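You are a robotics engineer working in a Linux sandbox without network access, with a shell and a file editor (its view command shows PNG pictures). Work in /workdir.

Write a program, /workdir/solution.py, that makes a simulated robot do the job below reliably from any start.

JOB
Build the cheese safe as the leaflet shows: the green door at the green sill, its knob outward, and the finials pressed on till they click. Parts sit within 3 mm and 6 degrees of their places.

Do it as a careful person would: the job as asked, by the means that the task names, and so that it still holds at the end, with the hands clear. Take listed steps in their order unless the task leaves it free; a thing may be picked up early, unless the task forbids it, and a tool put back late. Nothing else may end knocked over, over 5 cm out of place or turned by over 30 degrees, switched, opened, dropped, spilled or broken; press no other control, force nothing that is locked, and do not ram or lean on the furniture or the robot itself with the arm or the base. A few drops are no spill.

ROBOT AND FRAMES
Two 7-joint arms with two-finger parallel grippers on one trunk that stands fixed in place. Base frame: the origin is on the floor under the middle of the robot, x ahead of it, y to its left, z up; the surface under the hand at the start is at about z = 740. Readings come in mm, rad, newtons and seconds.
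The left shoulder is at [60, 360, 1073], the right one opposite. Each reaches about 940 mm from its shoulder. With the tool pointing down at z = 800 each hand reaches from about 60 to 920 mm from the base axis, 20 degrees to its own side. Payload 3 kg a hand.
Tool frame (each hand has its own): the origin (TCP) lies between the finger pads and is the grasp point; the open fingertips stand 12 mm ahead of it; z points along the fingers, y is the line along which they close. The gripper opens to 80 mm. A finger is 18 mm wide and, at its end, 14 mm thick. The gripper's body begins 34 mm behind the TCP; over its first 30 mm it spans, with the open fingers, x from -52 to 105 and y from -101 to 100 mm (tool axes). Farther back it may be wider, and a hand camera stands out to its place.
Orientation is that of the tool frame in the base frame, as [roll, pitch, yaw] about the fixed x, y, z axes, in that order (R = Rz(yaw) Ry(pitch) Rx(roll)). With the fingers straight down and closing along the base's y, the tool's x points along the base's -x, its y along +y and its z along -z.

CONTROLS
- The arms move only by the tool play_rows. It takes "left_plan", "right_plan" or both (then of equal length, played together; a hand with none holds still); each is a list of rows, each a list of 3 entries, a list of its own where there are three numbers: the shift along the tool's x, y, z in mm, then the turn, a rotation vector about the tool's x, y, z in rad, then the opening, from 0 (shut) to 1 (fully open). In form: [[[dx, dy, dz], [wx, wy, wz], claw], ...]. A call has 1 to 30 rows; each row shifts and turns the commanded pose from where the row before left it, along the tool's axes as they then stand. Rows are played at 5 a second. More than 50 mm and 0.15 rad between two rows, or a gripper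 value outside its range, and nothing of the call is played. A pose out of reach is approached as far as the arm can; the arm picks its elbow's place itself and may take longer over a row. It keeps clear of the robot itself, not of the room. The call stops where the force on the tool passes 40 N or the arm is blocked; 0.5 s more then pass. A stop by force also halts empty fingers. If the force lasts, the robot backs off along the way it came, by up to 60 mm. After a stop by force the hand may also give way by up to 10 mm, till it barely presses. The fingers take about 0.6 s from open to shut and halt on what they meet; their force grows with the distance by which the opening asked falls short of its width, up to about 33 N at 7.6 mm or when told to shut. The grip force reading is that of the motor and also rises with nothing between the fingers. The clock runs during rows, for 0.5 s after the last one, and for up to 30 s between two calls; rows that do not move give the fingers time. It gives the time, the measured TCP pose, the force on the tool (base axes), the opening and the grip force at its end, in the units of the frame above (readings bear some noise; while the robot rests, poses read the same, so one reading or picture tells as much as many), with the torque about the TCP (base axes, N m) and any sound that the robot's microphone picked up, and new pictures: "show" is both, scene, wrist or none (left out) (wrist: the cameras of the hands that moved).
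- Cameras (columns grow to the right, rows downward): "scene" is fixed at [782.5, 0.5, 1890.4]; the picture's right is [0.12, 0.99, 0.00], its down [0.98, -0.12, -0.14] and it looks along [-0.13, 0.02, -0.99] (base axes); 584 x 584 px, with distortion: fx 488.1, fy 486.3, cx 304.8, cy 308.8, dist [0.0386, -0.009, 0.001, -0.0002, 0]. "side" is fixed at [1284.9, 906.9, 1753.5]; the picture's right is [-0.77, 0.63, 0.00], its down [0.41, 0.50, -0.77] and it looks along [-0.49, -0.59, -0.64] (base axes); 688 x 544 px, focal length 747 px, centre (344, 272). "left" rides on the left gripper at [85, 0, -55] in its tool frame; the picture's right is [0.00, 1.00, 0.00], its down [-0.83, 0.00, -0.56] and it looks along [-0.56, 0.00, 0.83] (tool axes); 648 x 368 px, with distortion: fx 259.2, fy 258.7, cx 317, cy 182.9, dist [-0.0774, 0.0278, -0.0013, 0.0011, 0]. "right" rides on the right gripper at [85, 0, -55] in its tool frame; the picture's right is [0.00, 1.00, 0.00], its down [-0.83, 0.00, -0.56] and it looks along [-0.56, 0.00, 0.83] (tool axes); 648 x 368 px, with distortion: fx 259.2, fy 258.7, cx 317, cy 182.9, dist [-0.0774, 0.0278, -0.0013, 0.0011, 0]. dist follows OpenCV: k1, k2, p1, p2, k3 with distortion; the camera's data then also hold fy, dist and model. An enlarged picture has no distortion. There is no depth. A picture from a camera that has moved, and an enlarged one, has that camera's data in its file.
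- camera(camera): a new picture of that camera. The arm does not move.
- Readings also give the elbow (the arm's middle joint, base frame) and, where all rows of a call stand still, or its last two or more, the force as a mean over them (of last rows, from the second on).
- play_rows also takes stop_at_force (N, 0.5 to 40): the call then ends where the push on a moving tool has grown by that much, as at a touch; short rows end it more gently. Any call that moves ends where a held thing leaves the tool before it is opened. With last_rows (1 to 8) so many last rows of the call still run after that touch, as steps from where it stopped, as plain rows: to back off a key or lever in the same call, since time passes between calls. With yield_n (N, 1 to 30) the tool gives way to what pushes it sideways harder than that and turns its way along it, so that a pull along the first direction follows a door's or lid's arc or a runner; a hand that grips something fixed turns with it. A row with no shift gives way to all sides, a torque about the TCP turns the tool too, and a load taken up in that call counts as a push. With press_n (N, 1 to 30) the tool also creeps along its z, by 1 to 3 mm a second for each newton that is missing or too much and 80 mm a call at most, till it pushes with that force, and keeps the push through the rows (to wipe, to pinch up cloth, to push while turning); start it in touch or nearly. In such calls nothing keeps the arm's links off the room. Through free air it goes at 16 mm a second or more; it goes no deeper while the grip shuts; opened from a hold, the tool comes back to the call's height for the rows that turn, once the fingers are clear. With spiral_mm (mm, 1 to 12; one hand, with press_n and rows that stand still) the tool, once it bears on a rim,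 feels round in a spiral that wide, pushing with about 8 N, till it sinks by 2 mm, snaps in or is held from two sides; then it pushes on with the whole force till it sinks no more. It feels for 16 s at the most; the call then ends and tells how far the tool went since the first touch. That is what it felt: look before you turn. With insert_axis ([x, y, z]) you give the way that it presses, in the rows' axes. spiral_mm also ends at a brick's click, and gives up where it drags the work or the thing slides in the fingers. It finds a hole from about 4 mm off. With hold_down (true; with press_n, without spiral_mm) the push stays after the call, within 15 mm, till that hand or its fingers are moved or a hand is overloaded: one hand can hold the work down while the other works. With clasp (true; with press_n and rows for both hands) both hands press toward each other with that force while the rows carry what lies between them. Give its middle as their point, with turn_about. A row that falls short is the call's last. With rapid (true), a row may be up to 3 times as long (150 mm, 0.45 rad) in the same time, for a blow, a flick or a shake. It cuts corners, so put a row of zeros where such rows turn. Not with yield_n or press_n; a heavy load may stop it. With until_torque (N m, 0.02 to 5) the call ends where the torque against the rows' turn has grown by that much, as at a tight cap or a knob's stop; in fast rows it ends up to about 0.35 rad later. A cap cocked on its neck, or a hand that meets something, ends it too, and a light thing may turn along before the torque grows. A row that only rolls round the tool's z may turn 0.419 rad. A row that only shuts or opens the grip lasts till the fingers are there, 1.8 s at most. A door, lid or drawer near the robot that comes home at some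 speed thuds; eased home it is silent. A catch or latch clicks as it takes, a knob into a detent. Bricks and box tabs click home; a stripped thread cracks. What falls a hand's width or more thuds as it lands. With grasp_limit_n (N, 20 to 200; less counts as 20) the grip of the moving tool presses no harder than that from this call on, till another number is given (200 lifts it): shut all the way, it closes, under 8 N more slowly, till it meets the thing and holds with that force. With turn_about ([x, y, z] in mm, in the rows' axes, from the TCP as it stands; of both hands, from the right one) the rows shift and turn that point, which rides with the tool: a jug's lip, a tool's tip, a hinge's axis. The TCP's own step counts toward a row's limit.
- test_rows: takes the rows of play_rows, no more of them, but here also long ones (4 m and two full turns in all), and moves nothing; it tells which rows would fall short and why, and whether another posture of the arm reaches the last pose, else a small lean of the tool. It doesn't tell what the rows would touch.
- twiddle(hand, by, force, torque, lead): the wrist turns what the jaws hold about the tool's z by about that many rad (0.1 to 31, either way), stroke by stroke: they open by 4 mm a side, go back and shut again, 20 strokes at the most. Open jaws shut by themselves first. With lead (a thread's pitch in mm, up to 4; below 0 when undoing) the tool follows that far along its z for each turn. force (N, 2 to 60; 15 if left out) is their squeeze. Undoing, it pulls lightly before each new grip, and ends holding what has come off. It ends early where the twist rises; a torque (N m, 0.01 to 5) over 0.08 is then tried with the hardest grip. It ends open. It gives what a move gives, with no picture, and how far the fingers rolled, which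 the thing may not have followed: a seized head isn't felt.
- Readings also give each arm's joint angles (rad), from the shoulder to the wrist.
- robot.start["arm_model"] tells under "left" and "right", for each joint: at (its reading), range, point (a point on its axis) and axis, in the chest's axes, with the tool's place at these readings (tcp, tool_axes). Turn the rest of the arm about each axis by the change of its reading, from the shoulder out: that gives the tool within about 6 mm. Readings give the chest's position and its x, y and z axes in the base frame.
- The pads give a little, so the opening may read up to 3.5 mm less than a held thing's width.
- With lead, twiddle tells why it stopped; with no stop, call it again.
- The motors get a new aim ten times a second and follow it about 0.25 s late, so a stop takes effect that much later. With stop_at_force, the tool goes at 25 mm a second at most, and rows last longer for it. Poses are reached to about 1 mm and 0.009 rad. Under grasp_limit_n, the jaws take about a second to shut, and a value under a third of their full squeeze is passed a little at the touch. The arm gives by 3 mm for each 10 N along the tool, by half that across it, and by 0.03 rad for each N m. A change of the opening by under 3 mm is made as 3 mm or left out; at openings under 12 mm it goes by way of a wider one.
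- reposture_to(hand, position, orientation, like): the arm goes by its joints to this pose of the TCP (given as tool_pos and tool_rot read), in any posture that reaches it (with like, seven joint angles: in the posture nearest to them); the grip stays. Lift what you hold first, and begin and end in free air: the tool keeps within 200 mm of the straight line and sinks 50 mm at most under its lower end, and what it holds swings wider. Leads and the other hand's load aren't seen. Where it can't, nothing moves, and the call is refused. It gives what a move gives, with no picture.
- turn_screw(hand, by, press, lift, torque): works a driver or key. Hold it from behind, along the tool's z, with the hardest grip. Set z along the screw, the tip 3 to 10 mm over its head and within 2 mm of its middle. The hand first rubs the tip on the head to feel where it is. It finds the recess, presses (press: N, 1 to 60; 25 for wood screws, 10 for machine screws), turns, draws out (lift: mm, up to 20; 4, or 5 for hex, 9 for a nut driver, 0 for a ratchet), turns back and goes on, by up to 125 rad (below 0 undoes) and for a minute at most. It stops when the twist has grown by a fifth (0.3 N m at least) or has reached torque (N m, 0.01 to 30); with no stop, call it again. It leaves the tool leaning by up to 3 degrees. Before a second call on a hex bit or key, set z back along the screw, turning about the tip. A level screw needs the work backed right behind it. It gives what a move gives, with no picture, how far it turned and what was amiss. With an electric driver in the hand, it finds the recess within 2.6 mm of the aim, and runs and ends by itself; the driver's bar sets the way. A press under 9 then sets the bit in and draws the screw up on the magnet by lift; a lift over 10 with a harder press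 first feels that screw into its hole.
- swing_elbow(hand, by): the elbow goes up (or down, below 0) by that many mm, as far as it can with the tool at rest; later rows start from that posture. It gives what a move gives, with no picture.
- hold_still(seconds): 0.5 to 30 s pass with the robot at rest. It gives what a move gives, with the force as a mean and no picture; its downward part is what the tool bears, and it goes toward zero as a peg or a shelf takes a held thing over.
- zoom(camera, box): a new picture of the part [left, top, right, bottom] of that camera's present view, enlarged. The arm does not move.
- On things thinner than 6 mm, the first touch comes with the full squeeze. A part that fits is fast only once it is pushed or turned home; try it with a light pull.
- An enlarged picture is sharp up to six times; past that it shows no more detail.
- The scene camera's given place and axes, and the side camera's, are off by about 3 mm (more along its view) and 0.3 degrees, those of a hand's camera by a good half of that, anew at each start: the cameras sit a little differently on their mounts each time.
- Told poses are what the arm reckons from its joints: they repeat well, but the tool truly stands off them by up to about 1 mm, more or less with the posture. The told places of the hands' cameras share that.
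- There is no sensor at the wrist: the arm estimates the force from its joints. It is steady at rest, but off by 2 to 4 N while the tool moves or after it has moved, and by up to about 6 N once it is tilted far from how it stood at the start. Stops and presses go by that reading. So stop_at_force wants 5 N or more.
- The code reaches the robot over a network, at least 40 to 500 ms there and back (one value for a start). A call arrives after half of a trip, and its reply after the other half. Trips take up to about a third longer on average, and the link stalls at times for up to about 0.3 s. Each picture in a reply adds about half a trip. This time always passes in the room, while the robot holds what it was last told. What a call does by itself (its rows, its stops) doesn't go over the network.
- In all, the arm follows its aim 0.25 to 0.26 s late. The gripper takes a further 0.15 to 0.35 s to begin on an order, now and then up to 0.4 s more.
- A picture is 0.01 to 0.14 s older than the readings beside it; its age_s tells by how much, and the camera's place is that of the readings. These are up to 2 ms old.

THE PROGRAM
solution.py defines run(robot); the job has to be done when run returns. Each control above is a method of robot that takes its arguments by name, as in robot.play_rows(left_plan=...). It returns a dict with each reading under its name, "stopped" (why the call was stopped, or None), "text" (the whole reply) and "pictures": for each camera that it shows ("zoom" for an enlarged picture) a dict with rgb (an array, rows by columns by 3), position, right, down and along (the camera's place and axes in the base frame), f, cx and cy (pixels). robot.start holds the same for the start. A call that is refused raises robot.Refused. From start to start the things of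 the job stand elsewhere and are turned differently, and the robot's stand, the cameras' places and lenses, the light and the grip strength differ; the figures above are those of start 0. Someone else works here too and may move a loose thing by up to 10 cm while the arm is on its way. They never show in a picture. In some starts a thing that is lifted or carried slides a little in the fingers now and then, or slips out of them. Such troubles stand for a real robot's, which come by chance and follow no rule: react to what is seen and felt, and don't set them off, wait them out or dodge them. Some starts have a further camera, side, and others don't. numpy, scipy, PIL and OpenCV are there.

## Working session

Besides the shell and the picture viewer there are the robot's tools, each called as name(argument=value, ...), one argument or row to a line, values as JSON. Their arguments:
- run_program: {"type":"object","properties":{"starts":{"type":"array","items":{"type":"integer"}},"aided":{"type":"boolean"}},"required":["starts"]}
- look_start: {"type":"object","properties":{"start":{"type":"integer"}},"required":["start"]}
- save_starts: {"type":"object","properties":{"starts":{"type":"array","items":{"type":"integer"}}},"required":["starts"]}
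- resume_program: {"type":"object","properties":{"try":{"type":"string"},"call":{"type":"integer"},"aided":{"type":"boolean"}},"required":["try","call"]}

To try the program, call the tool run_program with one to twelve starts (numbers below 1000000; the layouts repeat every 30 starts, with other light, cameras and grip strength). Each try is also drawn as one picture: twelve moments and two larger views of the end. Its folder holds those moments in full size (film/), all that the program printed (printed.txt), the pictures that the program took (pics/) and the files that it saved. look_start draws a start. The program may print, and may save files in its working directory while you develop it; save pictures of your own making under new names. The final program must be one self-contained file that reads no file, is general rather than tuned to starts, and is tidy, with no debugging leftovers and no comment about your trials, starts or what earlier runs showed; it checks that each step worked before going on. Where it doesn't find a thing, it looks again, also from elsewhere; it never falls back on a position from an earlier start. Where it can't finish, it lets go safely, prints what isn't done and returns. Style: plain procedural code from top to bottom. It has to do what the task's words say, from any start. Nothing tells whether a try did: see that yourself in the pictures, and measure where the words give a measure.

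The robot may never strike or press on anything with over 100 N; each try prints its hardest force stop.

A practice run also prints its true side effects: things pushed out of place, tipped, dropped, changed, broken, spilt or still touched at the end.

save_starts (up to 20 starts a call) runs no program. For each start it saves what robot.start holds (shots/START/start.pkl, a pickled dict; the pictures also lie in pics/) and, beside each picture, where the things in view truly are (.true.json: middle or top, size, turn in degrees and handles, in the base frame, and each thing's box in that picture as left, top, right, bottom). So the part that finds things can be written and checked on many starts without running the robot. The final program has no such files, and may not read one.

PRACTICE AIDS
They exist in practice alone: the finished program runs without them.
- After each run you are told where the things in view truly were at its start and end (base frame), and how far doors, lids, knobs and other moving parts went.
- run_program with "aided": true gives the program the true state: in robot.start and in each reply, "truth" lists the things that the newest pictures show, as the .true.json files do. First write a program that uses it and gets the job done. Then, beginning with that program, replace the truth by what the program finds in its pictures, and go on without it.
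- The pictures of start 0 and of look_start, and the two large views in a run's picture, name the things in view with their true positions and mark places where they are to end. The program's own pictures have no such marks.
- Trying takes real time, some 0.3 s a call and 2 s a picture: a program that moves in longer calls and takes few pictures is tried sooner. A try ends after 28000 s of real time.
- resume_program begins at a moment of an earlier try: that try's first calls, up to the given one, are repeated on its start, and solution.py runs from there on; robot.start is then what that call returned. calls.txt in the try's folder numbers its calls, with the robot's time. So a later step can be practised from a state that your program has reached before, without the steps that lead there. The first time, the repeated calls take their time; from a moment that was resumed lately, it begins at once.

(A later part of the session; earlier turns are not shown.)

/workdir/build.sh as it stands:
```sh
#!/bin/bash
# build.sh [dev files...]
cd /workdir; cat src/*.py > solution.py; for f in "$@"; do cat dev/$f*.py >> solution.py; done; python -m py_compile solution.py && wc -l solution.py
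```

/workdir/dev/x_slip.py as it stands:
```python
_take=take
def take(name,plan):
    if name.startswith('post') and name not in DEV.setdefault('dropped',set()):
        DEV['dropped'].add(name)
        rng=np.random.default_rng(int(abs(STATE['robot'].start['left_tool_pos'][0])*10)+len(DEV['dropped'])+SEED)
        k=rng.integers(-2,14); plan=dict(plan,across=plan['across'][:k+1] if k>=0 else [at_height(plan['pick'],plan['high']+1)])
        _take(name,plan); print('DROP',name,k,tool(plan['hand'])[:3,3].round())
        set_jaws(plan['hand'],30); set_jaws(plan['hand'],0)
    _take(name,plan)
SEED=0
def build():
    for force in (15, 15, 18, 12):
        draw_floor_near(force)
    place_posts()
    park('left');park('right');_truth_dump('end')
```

run_program(
  starts=[1,2,4,7],
  aided=true,
)

```text
start 1: the program ran to its end; ended at 37 s after 28 calls; force stops 0; side effects: none; picture: runs/026_start1/film.png
truly, at the start (base frame, mm): cheese safe floor middle [650.0, -121.0, 752.0], turned 96.0 degrees; grooved post middle [775.0, -295.0, 844.0], turned 90.0 degrees; grooved post middle [705.0, -295.0, 844.0], turned 180.0 degrees; grooved post middle [635.0, -295.0, 844.0], turned 90.0 degrees; grooved post middle [565.0, -295.0, 844.0], turned 0.0 degrees; gauze door middle [781.0, -435.0, 821.0], turned 90.0 degrees; gauze panel middle [705.0, -435.0, 821.0], turned 90.0 degrees; gauze panel middle [635.0, -435.0, 821.0], turned 90.0 degrees; gauze panel middle [565.0, -435.0, 821.0], turned 90.0 degrees; cheese safe roof middle [642.0, 141.0, 789.0], turned 92.0 degrees; wooden finial middle [793.0, 56.0, 768.0], turned 92.0 degrees; wooden finial middle [791.0, 116.0, 768.0], turned 92.0 degrees; wooden finial middle [789.0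, 176.0, 768.0], turned 92.0 degrees; wooden finial middle [787.0, 236.0, 768.0], turned 92.0 degrees; leaflet middle [396.0, 208.0, 873.0], turned 91.0 degrees; roof board middle [672.0, 142.0, 751.0], turned 92.0 degrees
truly, at the end (base frame, mm): cheese safe floor middle [650.0, -121.0, 752.0], turned 96.0 degrees; grooved post middle [775.0, -295.0, 844.0], turned 90.0 degrees; grooved post middle [705.0, -295.0, 844.0], turned 180.0 degrees; grooved post middle [635.0, -295.0, 844.0], turned 90.0 degrees; grooved post middle [565.0, -295.0, 844.0], turned 0.0 degrees; gauze door middle [781.0, -435.0, 821.0], turned 90.0 degrees; gauze panel middle [705.0, -435.0, 821.0], turned 90.0 degrees; gauze panel middle [635.0, -435.0, 821.0], turned 90.0 degrees; gauze panel middle [565.0, -435.0, 821.0], turned 90.0 degrees; cheese safe roof middle [642.0, 141.0, 789.0], turned 92.0 degrees; wooden finial middle [793.0, 56.0, 768.0], turned 92.0 degrees; wooden finial middle [791.0, 116.0, 768.0], turned 92.0 degrees; wooden finial middle [789.0, 176.0, 768.0], turned 92.0 degrees; wooden finial middle [787.0, 236.0, 768.0], turned 92.0 degrees; leaflet middle [396.0, 208.0, 873.0], turned 91.0 degrees; roof board middle [672.0, 142.0, 751.0], turned 92.0 degrees
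5 [700.4 -21.9 949.5] [-0.2, 1.0, 1.8] False #3
10 [700.4 -21.9 949.8] [-0.1, 1.1, 1.8] False #4
15 [699.4 -21.8 950. ] [0.1, 1.0, 1.7] False #5
20 [699.5 -21.8 949.7] [0.2, 1.1, 1.7] False #6
28 [699.5 -21.8 949.8] [0.2, 1.0, 1.7] False #7
36 [700.3 -21.8 950.2] [-0.1, 1.4, 1.6] False #8
[([642.0, 141.0, 789.0], [762.0, 817.0]), ([793.0, 56.0, 768.0], [752.0, 785.0]), ([791.0, 116.0, 768.0], [752.0, 785.0]), ([789.0, 176.0, 768.0], [752.0, 785.0]), ([787.0, 236.0, 768.0], [752.0, 785.0]), ([672.0, 142.0, 751.0], [740.0, 762.0])] #9
5 [684.4 138.3 950.7] [0.4, 1.0, 0.8] False #12
10 [684.4 138.3 950.9] [0.3, 0.9, 0.8] False #13
15 [683.9 138.4 950.3] [0.3, 0.9, 0.8] False #14
20 [683.8 138.4 950.2] [0.3, 0.9, 0.7] False #15
28 [683.8 138.3 950.2] [0.3, 0.9, 0.8] False #16
36 [683.8 138.3 950.2] [0.3, 0.9, 0.8] False #17
[([642.0, 141.0, 789.0], [762.0, 817.0]), ([793.0, 56.0, 768.0], [752.0, 785.0]), ([791.0, 116.0, 768.0], [752.0, 785.0]), ([789.0, 176.0, 768.0], [752.0, 785.0]), ([787.0, 236.0, 768.0], [752.0, 785.0]), ([672.0, 142.0, 751.0], [740.0, 762.0])] #18
5 [524.8 120.5 950.7] [0.5, 1.0, 1.0] False #21
10 [524.8 120.5 950.8] [0.5, 1.0, 1.1] False #22
15 [524.8 120.5 950.7] [0.6, 1.0, 1.1] False #23
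20 [524.8 120.5 950.7] [0.6, 1.0, 1.1] False #24
28 [525.3 121.7 949.7] [0.6, 1.8, 0.9] False #25
36 [525.2 121.6 949.7] [0.6, 1.8, 1.0] False #26
[([642.0, 141.0, 789.0], [762.0, 817.0]), ([793.0, 56.0, 768.0], [752.0, 785.0]), ([791.0, 116.0, 768.0], [752.0, 785.0]), ([789.0, 176.0, 768.0], [752.0, 785.0]), ([787.0, 236.0, 768.0], [752.0, 785.0]), ([672.0, 142.0, 751.0], [740.0, 762.0])] #27
{'stopped': None, 'time': 37.0, 'chest position': [-0.2, 0.1, 1073.1], 'chest axes': [[1.0, 0.0, 0.0], [0.0, 1.0, 0.0], [0.0, 0.0, 1.0]]} #28
calls 28 sim 37.0 real 24 #28

start 2: the program ran to its end; ended at 43 s after 28 calls; force stops 0; side effects: none; picture: runs/026_start2/film.png
truly, at the start (base frame, mm): cheese safe floor middle [754.0, 20.0, 752.0], turned -90.0 degrees; grooved post middle [775.0, -145.0, 844.0], turned 90.0 degrees; grooved post middle [705.0, -145.0, 844.0], turned 180.0 degrees; grooved post middle [635.0, -145.0, 844.0], turned 90.0 degrees; grooved post middle [565.0, -145.0, 844.0], turned 0.0 degrees; gauze door middle [781.0, -285.0, 821.0], turned 90.0 degrees; gauze panel middle [705.0, -285.0, 821.0], turned 90.0 degrees; gauze panel middle [635.0, -285.0, 821.0], turned 90.0 degrees; gauze panel middle [565.0, -285.0, 821.0], turned 90.0 degrees; cheese safe roof middle [640.0, 305.0, 789.0], turned 90.0 degrees; wooden finial middle [776.0, 201.0, 764.0], turned -42.0 degrees; wooden finial middle [788.0, 275.0, 768.0], turned 90.0 degrees; wooden finial middle [788.0, 335.0, 768.0], turned 90.0 degrees; wooden finial middle [788.0, 395.0, 768.0], turned 90.0 degrees; leaflet middle [398.0, 369.0, 873.0], turned 89.0 degrees; copper jam pan middle [470.0, -860.0, 905.0], turned 90.0 degrees
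truly, at the end (base frame, mm): cheese safe floor middle [754.0, 20.0, 752.0], turned -90.0 degrees; grooved post middle [775.0, -145.0, 844.0], turned 90.0 degrees; grooved post middle [705.0, -145.0, 844.0], turned 180.0 degrees; grooved post middle [635.0, -145.0, 844.0], turned 90.0 degrees; grooved post middle [565.0, -145.0, 844.0], turned 0.0 degrees; gauze door middle [781.0, -285.0, 821.0], turned 90.0 degrees; gauze panel middle [705.0, -285.0, 821.0], turned 90.0 degrees; gauze panel middle [635.0, -285.0, 821.0], turned 90.0 degrees; gauze panel middle [565.0, -285.0, 821.0], turned 90.0 degrees; cheese safe roof middle [640.0, 305.0, 789.0], turned 90.0 degrees; wooden finial middle [776.0, 201.0, 764.0], turned -42.0 degrees; wooden finial middle [788.0, 275.0, 768.0], turned 90.0 degrees; wooden finial middle [788.0, 335.0, 768.0], turned 90.0 degrees; wooden finial middle [788.0, 395.0, 768.0], turned 90.0 degrees; copper jam pan middle [470.0, -860.0, 905.0], turned 90.0 degrees; blue t-shirt middle [398.0, 4.0, 772.0], its own corners (two of the hem, then the upper outer ends) [[319.0, 0.0, 741.0], [391.0, 8.0, 741.0], [447.0, -94.0, 741.0], [343.0, 81.0, 741.0]], the middle of its top edge [482.0, -18.0, 745.0], 20% lying open
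5 [700.2 -22.5 949.9] [0.6, -1.0, 0.5] False #3
10 [700.2 -22.6 950.1] [0.7, -1.1, 0.4] False #4
15 [700.2 -22.5 950.1] [0.6, -0.9, 0.3] False #5
20 [699.6 -21.1 950.1] [0.5, -0.5, -0.5] False #6
28 [700.6 -21.5 949.9] [1.8, 0.6, 0.3] False #7
36 [700.6 -21.4 950.1] [1.7, 0.7, 0.1] False #8
[([640.0, 305.0, 789.0], [762.0, 817.0]), ([776.0, 201.0, 764.0], [752.0, 776.0]), ([788.0, 275.0, 768.0], [752.0, 785.0]), ([788.0, 335.0, 768.0], [752.0, 785.0]), ([788.0, 395.0, 768.0], [752.0, 785.0])] #9
5 [683.7 137.9 949.8] [1.3, -0.6, 0.6] False #12
10 [683.8 137.9 950. ] [1.7, -0.7, 0.5] False #13
15 [683.8 137.9 949.9] [1.5, -0.7, 0.5] False #14
20 [683.8 137.9 949.9] [1.5, -0.6, 0.3] False #15
28 [683.8 137.9 949.9] [1.5, -0.7, 0.4] False #16
36 [683.8 137.9 949.9] [1.7, -0.6, 0.4] False #17
[([640.0, 305.0, 789.0], [762.0, 817.0]), ([776.0, 201.0, 764.0], [752.0, 776.0]), ([788.0, 275.0, 768.0], [752.0, 785.0]), ([788.0, 335.0, 768.0], [752.0, 785.0]), ([788.0, 395.0, 768.0], [752.0, 785.0]), ([670.0, 305.0, 751.0], [740.0, 762.0])] #18
5 [525.2 121.1 950.6] [2.0, -0.9, 1.8] False #21
10 [525.2 121.1 950.7] [2.1, -1.1, 1.4] False #22
15 [525.2 121.1 950.7] [2.1, -0.8, 1.3] False #23
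20 [525.2 121.1 950.7] [2.1, -0.9, 1.4] False #24
28 [525.2 121.1 950.7] [2.2, -0.5, 1.6] False #25
36 [525.2 121.1 950.7] [2.2, -0.7, 1.5] False #26
[([640.0, 305.0, 789.0], [762.0, 817.0]), ([776.0, 201.0, 764.0], [752.0, 776.0]), ([788.0, 275.0, 768.0], [752.0, 785.0]), ([788.0, 335.0, 768.0], [752.0, 785.0]), ([788.0, 395.0, 768.0], [752.0, 785.0])] #27
{'stopped': None, 'time': 43.1, 'chest position': [-0.1, 0.0, 1073.1], 'chest axes': [[1.0, 0.0, 0.0], [0.0, 1.0, 0.0], [0.0, 0.0, 1.0]]} #28
calls 28 sim 43.1 real 28 #28

start 4: the program ran to its end; ended at 47 s after 28 calls; force stops 0; side effects: none; picture: runs/026_start4/film.png
truly, at the start (base frame, mm): cheese safe floor middle [528.0, -60.0, 752.0], turned 94.0 degrees; grooved post middle [675.0, -245.0, 844.0], turned 90.0 degrees; grooved post middle [605.0, -245.0, 844.0], turned 180.0 degrees; grooved post middle [535.0, -245.0, 844.0], turned 90.0 degrees; grooved post middle [465.0, -245.0, 844.0], turned 0.0 degrees; gauze door middle [681.0, -385.0, 821.0], turned 90.0 degrees; gauze panel middle [605.0, -385.0, 821.0], turned 90.0 degrees; gauze panel middle [535.0, -385.0, 821.0], turned 90.0 degrees; gauze panel middle [465.0, -385.0, 821.0], turned 90.0 degrees; cheese safe roof middle [540.0, 202.0, 789.0], turned 91.0 degrees; wooden finial middle [690.0, 116.0, 768.0], turned 91.0 degrees; wooden finial middle [688.0, 176.0, 768.0], turned 91.0 degrees; wooden finial middle [687.0, 236.0, 768.0], turned 91.0 degrees; wooden finial middle [685.0, 296.0, 768.0], turned 91.0 degrees; roof board middle [570.0, 203.0, 751.0], turned 91.0 degrees; panel board middle [570.0, -345.0, 754.0], turned 90.0 degrees
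truly, at the end (base frame, mm): cheese safe floor middle [528.0, -60.0, 752.0], turned 94.0 degrees; grooved post middle [675.0, -245.0, 844.0], turned 90.0 degrees; grooved post middle [605.0, -245.0, 844.0], turned 180.0 degrees; grooved post middle [535.0, -245.0, 844.0], turned 90.0 degrees; grooved post middle [465.0, -245.0, 844.0], turned 0.0 degrees; gauze door middle [681.0, -385.0, 821.0], turned 90.0 degrees; gauze panel middle [605.0, -385.0, 821.0], turned 90.0 degrees; gauze panel middle [535.0, -385.0, 821.0], turned 90.0 degrees; gauze panel middle [465.0, -385.0, 821.0], turned 90.0 degrees; cheese safe roof middle [540.0, 202.0, 789.0], turned 91.0 degrees; wooden finial middle [690.0, 116.0, 768.0], turned 91.0 degrees; wooden finial middle [688.0, 176.0, 768.0], turned 91.0 degrees; wooden finial middle [687.0, 236.0, 768.0], turned 91.0 degrees; wooden finial middle [685.0, 296.0, 768.0], turned 91.0 degrees; roof board middle [570.0, 203.0, 751.0], turned 91.0 degrees; leaflet middle [300.0, 265.0, 873.0], turned 90.0 degrees
5 [700.5 -22.1 950.5] [0.6, -0.8, 2.2] False #3
10 [700.4 -22.1 950.5] [0.5, -0.7, 2.1] False #4
15 [700.4 -22.1 950.5] [0.5, -0.7, 2.1] False #5
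20 [699.6 -21.8 950.2] [0.9, -2.1, 0.5] False #6
28 [699.5 -21.8 950.1] [0.7, -2.1, 0.6] False #7
36 [699.5 -21.8 950.1] [0.8, -2.0, 0.5] False #8
[([540.0, 202.0, 789.0], [762.0, 817.0]), ([690.0, 116.0, 768.0], [752.0, 785.0]), ([688.0, 176.0, 768.0], [752.0, 785.0]), ([687.0, 236.0, 768.0], [752.0, 785.0]), ([685.0, 296.0, 768.0], [752.0, 785.0]), ([570.0, 203.0, 751.0], [740.0, 762.0])] #9
5 [683.9 138.2 950.4] [-0.3, -0.3, 0.0] False #12
10 [683.9 138.2 950.6] [-0.3, -0.1, 0.1] False #13
15 [683.9 138.2 950.6] [-0.2, -0.1, 0.1] False #14
20 [683.9 138.2 950.6] [-0.3, -0.1, 0.0] False #15
28 [683.9 138.2 950.6] [-0.3, -0.1, 0.1] False #16
36 [683.7 138.2 949.4] [0.4, -0.1, 0.4] False #17
[([540.0, 202.0, 789.0], [762.0, 817.0]), ([690.0, 116.0, 768.0], [752.0, 785.0]), ([688.0, 176.0, 768.0], [752.0, 785.0]), ([687.0, 236.0, 768.0], [752.0, 785.0]), ([685.0, 296.0, 768.0], [752.0, 785.0]), ([570.0, 203.0, 751.0], [740.0, 762.0])] #18
5 [525.1 121.  950.7] [0.8, -0.5, 1.4] False #21
10 [525.1 121.  950.8] [0.8, -0.4, 1.3] False #22
15 [525.1 121.  950.8] [0.9, -0.4, 1.2] False #23
20 [525.  120.8 949.5] [0.5, -0.5, 1.2] False #24
28 [525.  120.8 949.5] [0.6, -0.5, 1.1] False #25
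36 [525.  120.8 949.5] [0.6, -0.3, 1.2] False #26
[([540.0, 202.0, 789.0], [762.0, 817.0]), ([690.0, 116.0, 768.0], [752.0, 785.0]), ([688.0, 176.0, 768.0], [752.0, 785.0]), ([687.0, 236.0, 768.0], [752.0, 785.0]), ([685.0, 296.0, 768.0], [752.0, 785.0]), ([570.0, 203.0, 751.0], [740.0, 762.0])] #27
{'stopped': None, 'time': 46.5, 'chest position': [0.1, -0.0, 1073.1], 'chest axes': [[1.0, 0.0, 0.0], [0.0, 1.0, 0.0], [0.0, 0.0, 1.0]]} #28
calls 28 sim 46.5 real 29 #28

start 7: the program ran to its end; ended at 42 s after 28 calls; force stops 0; side effects: none; picture: runs/026_start7/film.png
truly, at the start (base frame, mm): cheese safe floor middle [580.0, -104.0, 752.0], turned -4.0 degrees; grooved post middle [675.0, -295.0, 844.0], turned 90.0 degrees; grooved post middle [605.0, -295.0, 844.0], turned 180.0 degrees; grooved post middle [535.0, -295.0, 844.0], turned 90.0 degrees; grooved post middle [465.0, -295.0, 844.0], turned 0.0 degrees; gauze door middle [681.0, -435.0, 821.0], turned 90.0 degrees; gauze panel middle [605.0, -435.0, 821.0], turned 90.0 degrees; gauze panel middle [535.0, -435.0, 821.0], turned 90.0 degrees; gauze panel middle [465.0, -435.0, 821.0], turned 90.0 degrees; cheese safe roof middle [540.0, 155.0, 789.0], turned 90.0 degrees; wooden finial middle [688.0, 65.0, 768.0], turned 90.0 degrees; wooden finial middle [670.0, 115.0, 764.0], turned -28.0 degrees; wooden finial middle [688.0, 185.0, 768.0], turned 90.0 degrees; wooden finial middle [688.0, 245.0, 768.0], turned 90.0 degrees; checked napkin middle [352.0, -534.0, 765.0], its own corners [[330.0, -532.0, 752.0], [331.0, -419.0, 744.0], [350.0, -647.0, 772.0], [317.0, -595.0, 740.0]], 19% lying open; red tea towel middle [238.0, -771.0, 686.0], its own corners [[97.0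, -777.0, 538.0], [366.0, -784.0, 529.0], [376.0, -760.0, 603.0], [101.0, -761.0, 596.0]], 6% lying open
truly, at the end (base frame, mm): cheese safe floor middle [580.0, -104.0, 752.0], turned -4.0 degrees; grooved post middle [675.0, -295.0, 844.0], turned 90.0 degrees; grooved post middle [605.0, -295.0, 844.0], turned 180.0 degrees; grooved post middle [535.0, -295.0, 844.0], turned 90.0 degrees; grooved post middle [465.0, -295.0, 844.0], turned 0.0 degrees; gauze door middle [681.0, -435.0, 821.0], turned 90.0 degrees; gauze panel middle [605.0, -435.0, 821.0], turned 90.0 degrees; gauze panel middle [535.0, -435.0, 821.0], turned 90.0 degrees; gauze panel middle [465.0, -435.0, 821.0], turned 90.0 degrees; cheese safe roof middle [540.0, 155.0, 789.0], turned 90.0 degrees; wooden finial middle [688.0, 65.0, 768.0], turned 90.0 degrees; wooden finial middle [670.0, 115.0, 764.0], turned -28.0 degrees; wooden finial middle [688.0, 185.0, 768.0], turned 90.0 degrees; wooden finial middle [688.0, 245.0, 768.0], turned 90.0 degrees; roof board middle [570.0, 155.0, 751.0], turned 90.0 degrees; checked napkin middle [352.0, -534.0, 765.0], its own corners [[330.0, -532.0, 752.0], [331.0, -419.0, 744.0], [350.0, -647.0, 772.0], [317.0, -595.0, 740.0]], 19% lying open
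5 [699.9 -22.1 950.3] [-0.6, 0.4, 0.4] False #3
10 [699.9 -22.1 950.2] [-0.7, 0.4, 0.4] False #4
15 [699.9 -22.  950.3] [-0.7, 0.4, 0.3] False #5
20 [699.9 -22.  950.3] [-0.6, 0.4, 0.4] False #6
28 [699.9 -22.  950.3] [-0.6, 0.5, 0.4] False #7
36 [699.9 -22.  950.3] [-0.6, 0.5, 0.3] False #8
[([540.0, 155.0, 789.0], [762.0, 817.0]), ([688.0, 65.0, 768.0], [752.0, 785.0]), ([670.0, 115.0, 764.0], [752.0, 776.0]), ([688.0, 185.0, 768.0], [752.0, 785.0]), ([688.0, 245.0, 768.0], [752.0, 785.0]), ([570.0, 155.0, 751.0], [740.0, 762.0])] #9
5 [684.3 137.7 950.1] [-0.5, -0.3, -0.7] False #12
10 [684.3 137.7 950.2] [-0.5, -0.2, -0.7] False #13
15 [684.3 137.7 950.2] [-0.6, -0.2, -0.7] False #14
20 [684.3 137.7 950.2] [-0.6, -0.3, -0.7] False #15
28 [683.4 138.5 950.5] [-0.8, 0.0, -0.7] False #16
36 [683.5 138.1 950. ] [-1.1, -0.6, -0.5] False #17
[([540.0, 155.0, 789.0], [762.0, 817.0]), ([688.0, 65.0, 768.0], [752.0, 785.0]), ([670.0, 115.0, 764.0], [752.0, 776.0]), ([688.0, 185.0, 768.0], [752.0, 785.0]), ([688.0, 245.0, 768.0], [752.0, 785.0]), ([570.0, 155.0, 751.0], [740.0, 762.0])] #18
5 [524.7 120.9 950.3] [0.1, -0.6, 0.6] False #21
10 [524.7 120.9 950.4] [0.1, -0.6, 0.6] False #22
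15 [524.7 120.9 950.4] [0.1, -0.6, 0.6] False #23
20 [524.7 120.9 950.4] [0.0, -0.6, 0.6] False #24
28 [524.7 120.9 950.4] [0.1, -0.6, 0.6] False #25
36 [525.2 120.8 950. ] [-0.3, 0.4, 0.0] False #26
[([540.0, 155.0, 789.0], [762.0, 817.0]), ([688.0, 65.0, 768.0], [752.0, 785.0]), ([670.0, 115.0, 764.0], [752.0, 776.0]), ([688.0, 185.0, 768.0], [752.0, 785.0]), ([688.0, 245.0, 768.0], [752.0, 785.0]), ([570.0, 155.0, 751.0], [740.0, 762.0])] #27
{'stopped': None, 'time': 41.9, 'chest position': [0.0, 0.0, 1073.0], 'chest axes': [[1.0, 0.0, 0.0], [0.0, 1.0, 0.0], [0.0, 0.0, 1.0]]} #28
calls 28 sim 41.9 real 27 #28
```

```bash
cd /workdir && ls dev; mkdir -p dev_old; for f in dev/*; do case $f in dev/a_log.py|dev/c_diag.py|dev/x_slip.py) ;; *) mv $f dev_old/;; esac; done; ls dev; ./build.sh a c x; tail -20 solution.py | head -5
```

```text
a_log.py
b_truth.py
c_diag.py
d_stop.py
x_press.py
x_slip.py
y_drop.py
y_grip.py
a_log.py
c_diag.py
x_slip.py
2038 solution.py
    return P,s
_gs=green_spot
def green_spot(*a):
    r=_gs(*a); print(f"    green {r[0]:.2f} {r[1].tolist()}"); return r
PATIENCE=4
```

run_program(
  starts=[1,2,4,7],
  aided=true,
)

```text
start 1: the program ran to its end; ended at 620 s after 280 calls; force stops 0; side effects: none; picture: runs/027_start1/film.png
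truly, at the start (base frame, mm): cheese safe floor middle [650.0, -121.0, 752.0], turned 96.0 degrees; grooved post middle [775.0, -295.0, 844.0], turned 90.0 degrees; grooved post middle [705.0, -295.0, 844.0], turned 180.0 degrees; grooved post middle [635.0, -295.0, 844.0], turned 90.0 degrees; grooved post middle [565.0, -295.0, 844.0], turned 0.0 degrees; gauze door middle [781.0, -435.0, 821.0], turned 90.0 degrees; gauze panel middle [705.0, -435.0, 821.0], turned 90.0 degrees; gauze panel middle [635.0, -435.0, 821.0], turned 90.0 degrees; gauze panel middle [565.0, -435.0, 821.0], turned 90.0 degrees; cheese safe roof middle [642.0, 141.0, 789.0], turned 92.0 degrees; wooden finial middle [793.0, 56.0, 768.0], turned 92.0 degrees; wooden finial middle [791.0, 116.0, 768.0], turned 92.0 degrees; wooden finial middle [789.0, 176.0, 768.0], turned 92.0 degrees; wooden finial middle [787.0, 236.0, 768.0], turned 92.0 degrees; leaflet middle [396.0, 208.0, 873.0], turned 91.0 degrees; roof board middle [672.0, 142.0, 751.0], turned 92.0 degrees
truly, at the end (base frame, mm): cheese safe floor middle [650.0, -121.0, 752.0], turned 96.0 degrees; grooved post middle [892.0, -173.0, 752.0], turned 159.0 degrees; grooved post middle [744.0, -335.0, 780.0], turned 90.0 degrees; grooved post middle [558.0, 55.0, 801.0], turned -88.0 degrees; grooved post middle [565.0, -295.0, 844.0], turned 0.0 degrees; gauze door middle [785.0, -435.0, 821.0], turned 90.0 degrees; gauze panel middle [705.0, -435.0, 821.0], turned 90.0 degrees; gauze panel middle [635.0, -435.0, 821.0], turned 90.0 degrees; gauze panel middle [565.0, -435.0, 821.0], turned 90.0 degrees; cheese safe roof middle [642.0, 142.0, 789.0], turned 92.0 degrees; wooden finial middle [793.0, 56.0, 768.0],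 turned 92.0 degrees; wooden finial middle [791.0, 116.0, 768.0], turned 92.0 degrees; wooden finial middle [789.0, 176.0, 768.0], turned 92.0 degrees; wooden finial middle [787.0, 236.0, 768.0], turned 92.0 degrees; checked napkin middle [452.0, -534.0, 765.0], its own corners [[430.0, -532.0, 752.0], [431.0, -419.0, 744.0], [450.0, -647.0, 772.0], [417.0, -595.0, 740.0]], 19% lying open
DROP post 2 13 [ 720.  -31. 1110.] #30
Taking stock again: the post 2 slipped out of the fingers #32
Taking stock again: the right hand did not get where it should: it fell short #90
Taking stock again: the right hand did not get where it should: it fell short #165
DROP post 4 2 [ 767. -272. 1111.] #224
Taking stock again: the post 4 slipped out of the fingers #226
DROP post 3 7 [ 724. -235. 1111.] #277
Taking stock again: the post 3 slipped out of the fingers #279
Not in place: post 1, post 2, post 3, post 4, panel 1, panel 2, panel 3, door, roof, finial 1, finial 2, finial 3, finial 4 #280
calls 280 sim 620.5 real 752 #280

start 2: the program crashed; ended at 389 s after 170 calls; force stops 3, the hardest at 40 N; side effects: none; picture: runs/027_start2/film.png
truly, at the start (base frame, mm): cheese safe floor middle [754.0, 20.0, 752.0], turned -90.0 degrees; grooved post middle [775.0, -145.0, 844.0], turned 90.0 degrees; grooved post middle [705.0, -145.0, 844.0], turned 180.0 degrees; grooved post middle [635.0, -145.0, 844.0], turned 90.0 degrees; grooved post middle [565.0, -145.0, 844.0], turned 0.0 degrees; gauze door middle [781.0, -285.0, 821.0], turned 90.0 degrees; gauze panel middle [705.0, -285.0, 821.0], turned 90.0 degrees; gauze panel middle [635.0, -285.0, 821.0], turned 90.0 degrees; gauze panel middle [565.0, -285.0, 821.0], turned 90.0 degrees; cheese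 safe roof middle [640.0, 305.0, 789.0], turned 90.0 degrees; wooden finial middle [776.0, 201.0, 764.0], turned -42.0 degrees; wooden finial middle [788.0, 275.0, 768.0], turned 90.0 degrees; wooden finial middle [788.0, 335.0, 768.0], turned 90.0 degrees; wooden finial middle [788.0, 395.0, 768.0], turned 90.0 degrees; leaflet middle [398.0, 369.0, 873.0], turned 89.0 degrees; copper jam pan middle [470.0, -860.0, 905.0], turned 90.0 degrees
truly, at the end (base frame, mm): cheese safe floor middle [658.0, 31.0, 752.0], turned -90.0 degrees; grooved post middle [738.0, -50.0, 842.0], turned 90.0 degrees; grooved post middle [705.0, -145.0, 844.0], turned 180.0 degrees; grooved post middle [621.0, -171.0, 779.0], turned 90.0 degrees; grooved post middle [565.0, -145.0, 844.0], turned 0.0 degrees; gauze door middle [781.0, -285.0, 821.0], turned 90.0 degrees; gauze panel middle [705.0, -285.0, 821.0], turned 90.0 degrees; gauze panel middle [638.0, -285.0, 821.0], turned 90.0 degrees; gauze panel middle [558.0, -285.0, 821.0], turned 90.0 degrees; cheese safe roof middle [640.0, 305.0, 789.0], turned 90.0 degrees; wooden finial middle [776.0, 201.0, 764.0], turned -42.0 degrees; wooden finial middle [788.0, 275.0, 768.0], turned 90.0 degrees; wooden finial middle [788.0, 335.0, 768.0], turned 90.0 degrees; wooden finial middle [788.0, 395.0, 768.0], turned 90.0 degrees; panel board middle [670.0, -245.0, 754.0], turned 90.0 degrees; leaflet middle [398.0, 369.0, 873.0], turned 89.0 degrees
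DROP post 4 12 [ 738.  -55. 1112.] #55
Taking stock again: the post 4 slipped out of the fingers #57
DROP post 2 11 [ 585.  -62. 1111.] #128
Taking stock again: the post 2 slipped out of the fingers #130
calls 170 sim 384.1 real 454 #170
Traceback (most recent call last):
  File "solution.py", line 1966, in run
    try: _run(_Robot(robot))
         ~~~~^^^^^^^^^^^^^^^
  File "solution.py", line 1892, in run
    take_stock(round_number)
    ~~~~~~~~~~^^^^^^^^^^^^^^
  File "solution.py", line 1981, in take_stock
    if n: _truth_dump('at stock'); pickle.dump((THINGS,STATE['arm']),open(f'things{n}.pkl','wb'))
                                   ~~~~~~~~~~~^^^^^^^^^^^^^^^^^^^^^^^^^^^^^^^^^^^^^^^^^^^^^^^^^^^
_pickle.PicklingError: Can't pickle <function set_in at 0x7f4e04656d40>: import of module '<run_path>' failed

start 4: the program crashed; ended at 383 s after 151 calls; force stops 0; side effects: none; picture: runs/027_start4/film.png
truly, at the start (base frame, mm): cheese safe floor middle [528.0, -60.0, 752.0], turned 94.0 degrees; grooved post middle [675.0, -245.0, 844.0], turned 90.0 degrees; grooved post middle [605.0, -245.0, 844.0], turned 180.0 degrees; grooved post middle [535.0, -245.0, 844.0], turned 90.0 degrees; grooved post middle [465.0, -245.0, 844.0], turned 0.0 degrees; gauze door middle [681.0, -385.0, 821.0], turned 90.0 degrees; gauze panel middle [605.0, -385.0, 821.0], turned 90.0 degrees; gauze panel middle [535.0, -385.0, 821.0], turned 90.0 degrees; gauze panel middle [465.0, -385.0, 821.0], turned 90.0 degrees; cheese safe roof middle [540.0, 202.0, 789.0], turned 91.0 degrees; wooden finial middle [690.0, 116.0, 768.0], turned 91.0 degrees; wooden finial middle [688.0, 176.0, 768.0], turned 91.0 degrees; wooden finial middle [687.0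, 236.0, 768.0], turned 91.0 degrees; wooden finial middle [685.0, 296.0, 768.0], turned 91.0 degrees; roof board middle [570.0, 203.0, 751.0], turned 91.0 degrees; panel board middle [570.0, -345.0, 754.0], turned 90.0 degrees
truly, at the end (base frame, mm): cheese safe floor middle [528.0, -60.0, 752.0], turned 94.0 degrees; grooved post middle [675.0, -245.0, 844.0], turned 90.0 degrees; grooved post middle [605.0, -245.0, 844.0], turned 179.0 degrees; grooved post middle [613.0, -135.0, 842.0], turned 94.0 degrees; grooved post middle [465.0, -245.0, 844.0], turned 0.0 degrees; gauze door middle [681.0, -385.0, 821.0], turned 90.0 degrees; gauze panel middle [605.0, -385.0, 821.0], turned 90.0 degrees; gauze panel middle [535.0, -385.0, 821.0], turned 90.0 degrees; gauze panel middle [465.0, -385.0, 821.0], turned 90.0 degrees; cheese safe roof middle [540.0, 202.0, 789.0], turned 91.0 degrees; wooden finial middle [690.0, 116.0, 768.0], turned 91.0 degrees; wooden finial middle [688.0, 176.0, 768.0], turned 91.0 degrees; wooden finial middle [687.0, 236.0, 768.0], turned 91.0 degrees; wooden finial middle [685.0, 296.0, 768.0], turned 91.0 degrees; panel board middle [570.0, -345.0, 754.0], turned 90.0 degrees
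DROP post 2 4 [ 503. -154. 1111.] #31
Taking stock again: the post 2 slipped out of the fingers #33
DROP post 3 -2 [ 605. -246. 1111.] #109
Taking stock again: the post 3 slipped out of the fingers #111
calls 151 sim 378.9 real 457 #151
Traceback (most recent call last):
  File "solution.py", line 1966, in run
    try: _run(_Robot(robot))
         ~~~~^^^^^^^^^^^^^^^
  File "solution.py", line 1892, in run
    take_stock(round_number)
    ~~~~~~~~~~^^^^^^^^^^^^^^
  File "solution.py", line 1981, in take_stock
    if n: _truth_dump('at stock'); pickle.dump((THINGS,STATE['arm']),open(f'things{n}.pkl','wb'))
                                   ~~~~~~~~~~~^^^^^^^^^^^^^^^^^^^^^^^^^^^^^^^^^^^^^^^^^^^^^^^^^^^
_pickle.PicklingError: Can't pickle <function set_in at 0x7ff124502d40>: import of module '<run_path>' failed

start 7: the program ran to its end; ended at 974 s after 429 calls; force stops 0; side effects: none; picture: runs/027_start7/film.png
truly, at the start (base frame, mm): cheese safe floor middle [580.0, -104.0, 752.0], turned -4.0 degrees; grooved post middle [675.0, -295.0, 844.0], turned 90.0 degrees; grooved post middle [605.0, -295.0, 844.0], turned 180.0 degrees; grooved post middle [535.0, -295.0, 844.0], turned 90.0 degrees; grooved post middle [465.0, -295.0, 844.0], turned 0.0 degrees; gauze door middle [681.0, -435.0, 821.0], turned 90.0 degrees; gauze panel middle [605.0, -435.0, 821.0], turned 90.0 degrees; gauze panel middle [535.0, -435.0, 821.0], turned 90.0 degrees; gauze panel middle [465.0, -435.0, 821.0], turned 90.0 degrees; cheese safe roof middle [540.0, 155.0, 789.0], turned 90.0 degrees; wooden finial middle [688.0, 65.0, 768.0], turned 90.0 degrees; wooden finial middle [670.0, 115.0, 764.0], turned -28.0 degrees; wooden finial middle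 [688.0, 185.0, 768.0], turned 90.0 degrees; wooden finial middle [688.0, 245.0, 768.0], turned 90.0 degrees; checked napkin middle [352.0, -534.0, 765.0], its own corners [[330.0, -532.0, 752.0], [331.0, -419.0, 744.0], [350.0, -647.0, 772.0], [317.0, -595.0, 740.0]], 19% lying open; red tea towel middle [238.0, -771.0, 686.0], its own corners [[97.0, -777.0, 538.0], [366.0, -784.0, 529.0], [376.0, -760.0, 603.0], [101.0, -761.0, 596.0]], 6% lying open
truly, at the end (base frame, mm): cheese safe floor middle [580.0, -104.0, 752.0], turned -4.0 degrees; grooved post middle [656.0, -189.0, 842.0], turned 86.0 degrees; grooved post middle [505.0, -19.0, 842.0], turned -93.0 degrees; grooved post middle [496.0, -179.0, 842.0], turned -4.0 degrees; grooved post middle [665.0, -29.0, 842.0], turned 177.0 degrees; gauze door middle [680.0, -435.0, 821.0], turned 90.0 degrees; gauze panel middle [605.0, -435.0, 821.0], turned 90.0 degrees; gauze panel middle [535.0, -435.0, 821.0], turned 90.0 degrees; gauze panel middle [465.0, -435.0, 821.0], turned 90.0 degrees; cheese safe roof middle [540.0, 155.0, 789.0], turned 90.0 degrees; wooden finial middle [688.0, 65.0, 768.0], turned 90.0 degrees; wooden finial middle [670.0, 115.0, 764.0], turned -28.0 degrees; wooden finial middle [688.0, 185.0, 768.0], turned 90.0 degrees; wooden finial middle [688.0, 245.0, 768.0], turned 90.0 degrees; checked napkin middle [352.0, -534.0, 765.0], its own corners [[330.0, -532.0, 752.0], [331.0, -419.0, 744.0], [350.0, -647.0, 772.0], [317.0, -595.0, 740.0]], 19% lying open
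DROP post 1 -2 [ 465. -296. 1111.] #32
Taking stock again: the post 1 slipped out of the fingers #34
DROP post 2 6 [ 515. -236. 1111.] #139
Taking stock again: the post 2 slipped out of the fingers #141
DROP post 3 10 [ 526.  -80. 1110.] #234
Taking stock again: the post 3 slipped out of the fingers #236
DROP post 4 1 [ 672. -280. 1109.] #289
Taking stock again: the post 4 slipped out of the fingers #291
solution.py:1660: UserWarning: Gimbal lock detected. Setting third angle to zero since it is not possible to uniquely determine all angles.
  hand_over(name, LOW_POST_GRIPS)
Not in place: panel 1, panel 2, panel 3, door, roof, finial 1, finial 2, finial 3, finial 4 #429
calls 429 sim 973.2 real 1211 #429
```

```bash
cd /workdir && sed -n '/DROP post 2/,/#168/p' runs/027_start1/log.txt | cut -c1-260 | head -70; echo; grep -n -B3 -A3 "passed\|40 N\|40N" runs/027_start2/log.txt | cut -c1-300 | head -50
```

```text
DROP post 2 13 [ 720.  -31. 1110.]
      true#31 post [854, 8, 752] 116 t90
    #31 r [719.7, -31.0, 1110.0] F[-3.0, -0.4, 0.1] w29.7 {} | heard: thud, thud
Taking stock again: the post 2 slipped out of the fingers
    fit3 floor* [11, 12, 13, 14, 15, 16] s0.44 d[-0.2, 0.4, -1.1] r[-0.0, -0.0, 0.1] -> [650.2, -120.0, 762.9] y6.6 l0.0
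    fit4 comb* [11, 12, 13, 14, 15, 16] s0.39 d[-1.2, 0.1, -1.2] r[-0.0, 0.0, 0.3] -> [669.7, -394.6, 738.8] y0.6 l0.0
    fit5 comb* [11, 12, 13, 14, 15, 16] s0.41 d[-0.2, 0.1, -1.0] r[0.0, 0.0, -0.1] -> [672.0, 143.6, 739.0] y1.8 l0.0
    fit6 post* [17, 18, 19, 20, 21, 22, 23, 24, 25] s0.18 d[2.4, 1.2, 6.0] r[177.9, 5.7, 0.9] -> [718.6, -34.7, 1120.9] y-169.8 l178.2
    fit7 post* [17, 18, 19, 20, 21, 22, 23, 24, 25] s0.19 d[-2.1, 0.2, -1.1] r[-0.6, -0.3, -96.2] -> [719.2, -30.7, 1003.9] y93.9 l2.3
    fit_post from [720.0, -31.0, 1045.0] s0.19 mid [720.1, -33.6, 1081.8] z[0.01, -0.04, 1.0] x[-0.07, 1.0, 0.04]
    fit8 post* [17, 18, 19, 20, 21, 22, 23, 24, 25] s0.49 d[-4.2, 0.8, 7.7] r[179.4, 0.7, 1.7] -> [786.4, -28.3, 750.1] y136.1 l89.9
    fit9 post* [17, 18, 19, 20, 21, 22, 23, 24, 25] s0.49 d[-0.0, -0.0, -0.0] r[-0.0, 0.0, -0.0] -> [786.4, -28.3, 750.1] y139.4 l89.8
    fit_post from [855.0, 8.0, 754.0] s0.49 mid [854.9, 8.9, 750.3] z[0.88, 0.48, 0.0] x[-0.01, 0.01, 1.0]
    fit10 post* [17, 18, 19, 20, 21, 22, 23, 24, 25] s0.20 d[-0.4, -2.0, -2.0] r[-1.9, -1.5, 34.0] -> [486.4, -198.6, 761.1] y28.9 l94.1
    fit11 post* [17, 18, 19, 20, 21, 22, 23, 24, 25] s0.22 d[-0.6, -0.8, 0.0] r[0.6, -1.2, 2.3] -> [493.8, -214.9, 763.1] y30.4 l94.8
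    fit_post from [460.0, -132.0, 756.0] s0.22 mid [462.2, -143.8, 756.7] z[-0.41, 0.91, -0.08] x[0.51, 0.3, 0.8]
    fit12 post* [17, 18, 19, 20, 21, 22, 23, 24, 25] s0.19 d[-3.5, 1.2, 6.0] r[-3.5, 1.7, 4.7] -> [478.6, -196.8, 747.9] y-56.8 l56.8
    fit13 post* [17, 18, 19, 20, 21, 22, 23, 24, 25] s0.17 d[-0.8, -1.2, 0.4] r[-0.4, 0.0, 0.1] -> [434.1, -73.9, 832.3] y-56.9 l123.1
    fit_post from [460.0, -149.0, 786.0] s0.17 mid [456.6, -135.2, 789.7] z[0.29, -0.79, -0.55] x[0.3, -0.47, 0.83]
    fit14 post* [17, 20, 23, 26, 27, 28] s0.53 d[1.3, 0.1, -1.0] r[-0.2, -0.1, 0.2] -> [785.4, -28.7, 751.4] y133.8 l89.9
    fit15 post* [17, 20, 23, 26, 27, 28] s0.54 d[0.0, -0.0, -0.0] r[-0.0, -0.0, -0.0] -> [785.4, -28.7, 751.5] y131.1 l89.9
    fit_post from [848.0, 5.0, 750.0] s0.54 mid [854.0, 8.3, 751.6] z[0.88, 0.47, 0.0] x[-0.0, 0.0, 1.0]
TRUTH at stock floor [650, -121, 752] 96; post [775, -295, 844] 90; post [705, -295, 844] 180; post [854, 8, 752] 118 t90; post [565, -295, 844] 0; door [781, -435, 821] 90; panel [705, -435, 821] 90; panel [635, -435, 821] 90; panel [565, -435, 821] 90; roof 
FOUND floor [650.2, -120.0, 764.0] y6.6 l0.0; roof [641.7, 142.4, 762.0] y1.8 l0.0; rack [669.7, -394.6, 740.0] y0.6 l0.0; board [672.0, 143.6, 740.0] y1.8 l0.0; leaflet [396.7, 209.3, 740.0] y1.1 l0.0; finial 1 [789.0, 240.0, 752.0] y0.0 l0.0; finial 2 [792.0
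#77 t172 plan post 2: right c6.8 to pass_and_set_in [798.0, -22.0] h14 tilt 20/20 yaw -152/-152 q[-0.2, 0.5, 0.7, 1.7, -0.4, 0.8, -3.0] w24
    fit16 post [31] s0.62 d[0.9, -0.4, 0.4] r[-0.0, 0.0, 0.2] -> [786.4, -29.3, 752.4] y71.3 l90.0
    #88 reposture_to REFUSED it found no way there; nothing moved
    #89 r [594.4, -13.9, 1161.5] F[1.0, -0.8, 1.5] w24.1 {} | right hand out of reach, approached as far as the arm can: row 11 (row 11: joint 2, 7 at its end (1 is at the shoulder); short by 11.0 mm and 0.122 rad)
    #90 r [593.5, -13.3, 1162.0] F[0.5, -1.0, 1.0] w24.1 {} | right hand out of reach, approached as far as the arm can: row 1 (row 1: joint 2, 7 at its end (1 is at the shoulder); short by 11.0 mm and 0.14 rad)
Taking stock again: the right hand did not get where it should: it fell short
    #94 r [795.1, -20.6, 758.5] F[-1.6, 0.2, 1.2] w24.1 {'stop_at_force': 6} | stopped in row 3 (right hand): TOUCH
    fit17 floor* [32, 33, 34, 35, 36, 37] s0.44 d[-0.1, -0.1, -1.0] r[0.0, -0.0, -0.0] -> [650.1, -120.1, 763.0] y6.6 l0.0
    fit18 comb* [32, 33, 34, 35, 36, 37] s0.44 d[0.4, 0.0, -0.7] r[0.0, 0.0, -0.3] -> [670.1, -394.5, 739.3] y0.3 l0.0
    fit19 comb* [32, 33, 34, 35, 36, 37] s0.41 d[-0.0, -0.2, -0.8] r[0.0, 0.0, -0.0] -> [672.0, 143.4, 739.2] y1.8 l0.0
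    fit20 post* [38, 39, 40, 41, 42, 43, 44, 45, 46] s0.56 d[-1.4, -0.7, -1.9] r[0.2, -0.1, -0.6] -> [780.9, -27.6, 751.6] y147.7 l89.8
    fit21 post* [38, 39, 40, 41, 42, 43, 44, 45, 46] s0.56 d[-0.0, -0.0, 0.0] r[-0.0, 0.0, 0.0] -> [780.9, -27.6, 751.6] y148.3 l89.8
    fit_post from [844.0, 6.0, 753.0] s0.56 mid [849.6, 9.4, 751.9] z[0.88, 0.47, 0.0] x[-0.01, 0.0, 1.0]
    fit22 post* [38, 39, 40, 41, 42, 43, 44, 45, 46] s0.56 d[-1.6, 0.4, 4.7] r[178.7, 0.5, 0.7] -> [780.9, -27.6, 751.7] y146.1 l89.8
    fit23 post* [38, 39, 40, 41, 42, 43, 44, 45, 46] s0.56 d[-0.0, -0.0, -0.0] r[-0.0, 0.0, 0.0] -> [780.9, -27.6, 751.6] y148.4 l89.8
    fit_post from [847.0, 8.0, 753.0] s0.56 mid [849.6, 9.4, 751.9] z[0.88, 0.47, 0.0] x[-0.01, 0.0, 1.0]
    fit24 post* [38, 39, 40, 41, 42, 43, 44, 45, 46] s0.15 d[-3.4, -1.3, 4.4] r[-0.2, -0.1, 3.0] -> [822.5, -3.9, 750.8] y97.4 l90.7
    fit25 post* [38, 39, 40, 41, 42, 43, 44, 45, 46] s0.21 d[-0.1, -1.6, -0.0] r[0.0, -0.2, -0.5] -> [804.5, -3.4, 750.8] y104.4 l91.0
    fit_post from [757.0, 5.0, 753.0] s0.21 mid [727.0, 5.5, 749.5] z[-0.99, 0.11, -0.02] x[-0.01, 0.05, 1.0]
    fit26 post* [38, 39, 40, 41, 42, 43, 44, 45, 46] s0.16 d[3.6, 5.6, 2.9] r[-151.5, -96.0, -0.1] -> [591.8, 29.2, 762.8] y84.7 l93.3
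    fit27 post* [38, 39, 40, 41, 42, 43, 44, 45, 46] s0.10 d[1.7, 1.2, 0.5] r[-0.1, -1.2, 0.6] -> [752.9, 22.0, 753.9] y86.1 l87.3
    fit_post from [664.0, 19.0, 755.0] s0.10 mid [675.1, 25.7, 757.6] z[-1.0, 0.05, 0.05] x[0.06, 0.91, 0.42]
    fit28 post* [38, 41, 44, 47, 48, 49] s0.55 d[0.3, -0.1, 0.0] r[-0.2, -0.2, 0.1] -> [780.8, -27.3, 752.2] y124.2 l90.0
    fit29 post* [38, 41, 44, 47, 48, 49] s0.55 d[0.0, -0.0, 0.0] r[-0.0, -0.0, -0.0] -> [780.7, -27.3, 752.2] y123.3 l90.0
    fit_post from [843.0, 6.0, 752.0] s0.55 mid [849.6, 9.4, 752.2] z[0.88, 0.47, 0.0] x[-0.0, 0.0, 1.0]
TRUTH at stock floor [650, -121, 752] 96; post [775, -295, 844] 90; post [705, -295, 844] 180; post [850, 9, 752] 118 t90; post [565, -295, 844] 0; door [781, -435, 821] 90; panel [705, -435, 821] 90; panel [635, -435, 821] 90; panel [565, -435, 821] 90; roof 
FOUND floor [650.1, -120.1, 764.0] y6.6 l0.0; roof [641.7, 142.2, 762.0] y1.8 l0.0; rack [670.1, -394.5, 740.0] y0.3 l0.0; board [672.0, 143.4, 740.0] y1.8 l0.0; leaflet [396.7, 209.3, 740.0] y1.1 l0.0; finial 1 [789.0, 240.0, 752.0] y0.0 l0.0; finial 2 [792.0
#142 t317 plan post 2: right c6.7 to pass_and_set_in [793.0, -21.0] h14 tilt 20/20 yaw -152/-152 q[-0.2, 0.4, 0.7, 1.7, -0.4, 0.8, -3.0] w24
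    fit30 post [52] s0.64 d[1.2, -0.7, 0.5] r[-0.0, 0.0, 0.2] -> [782.1, -28.2, 752.5] y80.0 l90.0
    #153 reposture_to REFUSED it found no way there; nothing moved
    fit31 postH [53, 54] s0.55 d[-2.5, 0.4, 0.9] r[-0.2, -0.0, -0.1] -> [560.9, -5.2, 1143.4] y-90.9 l35.7
    #164 r [558.5, -27.3, 1168.8] F[0.6, 1.3, -0.5] w50.0 {} | right hand out of reach, approached as far as the arm can: row 2 (row 2: joint 2, 7 at its end (1 is at the shoulder); short by 11.0 mm and 0.017 rad)
    #165 r [557.7, -44.2, 1174.3] F[1.4, 0.2, 1.2] w50.0 {} | right hand out of reach, approached as far as the arm can: row 2 (row 2: joint 2, 7 at its end (1 is at the shoulder); short by 19.0 mm and 0.017 rad)
Taking stock again: the right hand did not get where it should: it fell short
      true#173 post [558, 55, 801] -88 t59; roof [642, 142, 789] 92
    fit32 floor* [55, 56, 57, 58, 59, 60] s0.46 d[0.3, -0.7, -1.5] r[-0.0, -0.0, 0.0] -> [650.5, -120.7, 762.5] y6.6 l0.0
    fit33 comb* [55, 56, 57, 58, 59, 60] s0.39 d[0.5, -0.2, -0.8] r[0.0, 0.0, 0.0] -> [670.6, -394.8, 739.2] y0.3 l0.0
    fit34 comb* [55, 56, 57, 58, 59, 60] s0.41 d[0.5, -0.0, -0.9] r[0.0, 0.0, 0.0] -> [672.5, 143.4, 739.1] y1.8 l0.0
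    fit35 post* [61, 62, 63, 64, 65, 66, 67, 68, 69] s0.18 d[-3.1, -5.5, -2.5] r[-1.1, -2.9, -3.7] -> [552.3, -8.8, 753.4] y-95.3 l38.6
    fit36 post* [61, 62, 63, 64, 65, 66, 67, 68, 69] s0.22 d[-0.6, -1.0, 0.5] r[-0.6, 0.6, 1.5] -> [559.2, 86.6, 870.9] y-97.2 l140.8
    fit_post from [560.0, 34.0, 812.0] s0.22 mid [555.7, 37.4, 810.5] z[-0.04, -0.63, -0.77] x[-0.1, -0.77, 0.63]
    fit37 post* [61, 62, 63, 64, 65, 66, 67, 68, 69] s0.49 d[-0.8, 1.2, 8.3] r[-178.4, 5.3, -5.4] -> [554.1, -11.3, 761.0] y-87.1 l59.0
    fit38 post* [61, 62, 63, 64, 65, 66, 67, 68, 69] s0.49 d[-0.0, -0.0, -0.0] r[-0.0, 0.0, 0.0] -> [554.1, -11.2, 760.9] y-87.0 l59.0
    fit_post from [558.0, 56.0, 802.0] s0.49 mid [556.6, 55.6, 801.1] z[0.03, 0.86, 0.52] x[0.03, -0.52, 0.86]
    fit39 post* [61, 62, 63, 64, 65, 66, 67, 68, 69] s0.19 d[0.5, 2.3, -4.2] r[-0.1, 0.4, 2.4] -> [490.1, -151.9, 753.3] y-4.8 l85.6
    fit40 post* [61, 62, 63, 64, 65, 66, 67, 68, 69] s0.22 d[0.3, 0.4, -0.1] r[0.5, -0.1, 91.0] -> [490.6, -151.3, 753.2] y56.6 l85.4

23-      true#19 t-shirt [398, 4, 772] 0
24-    fit2 floor* [8] s0.67 d[-2.0, 0.2, 0.4] r[-0.0, -0.0, 0.3] -> [754.3, 19.8, 764.4] y-179.3 l0.0
25-    #23 r [735.2, 21.4, 776.1] F[-0.2, -0.1, -0.2] w63.9 {'stop_at_force': 6} | stopped in row 8 (right hand): TOUCH
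26:    #25 r [657.9, 28.6, 776.1] F[-0.3, 1.0, -0.9] w63.9 {'press_n': 15} | stopped in row 19 (right hand): the force on the tool passed its limit at 40 N (the readings are from after the stop); the commanded pose is now the measured one
27-    fit3 floor* [9] s0.62 d[-20.2, -2.3, 0.7] r[-0.0, -0.0, 0.6] -> [696.1, 28.2, 764.7] y-178.8 l0.0
28-    fit4 floor* [10] s0.60 d[1.9, -0.6, -0.0] r[-0.0, -0.0, 0.0] -> [694.2, 28.7, 764.0] y-178.7 l0.0
29-    #34 r [674.8, 29.2, 775.9] F[-1.5, -1.2, 4.0] w63.9 {'stop_at_force': 6} | stopped in row 9 (right hand): TOUCH
30:    #35 r [676.0, 30.1, 776.0] F[-0.6, -1.0, 0.4] w63.9 {'press_n': 15} | stopped in row 3 (right hand): the force on the tool passed its limit at 40 N (the readings are from after the stop); the commanded pose is now the measured one
31:    #36 r [622.3, 33.1, 776.2] F[-0.6, -0.1, 0.2] w63.9 {'press_n': 15} | stopped in row 13 (right hand): the force on the tool passed its limit at 40 N (the readings are from after the stop); the commanded pose is now the measured one
32-    fit5 floor* [11] s0.50 d[-16.0, 0.2, 0.2] r[0.0, 0.0, -0.4] -> [656.6, 31.2, 764.2] y179.8 l0.0
33-      true#41 napkin [452, -384, 765] 0
34-    grooves post 1 [564.8, -145.0, 765.7] y0.3 l0.0
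```

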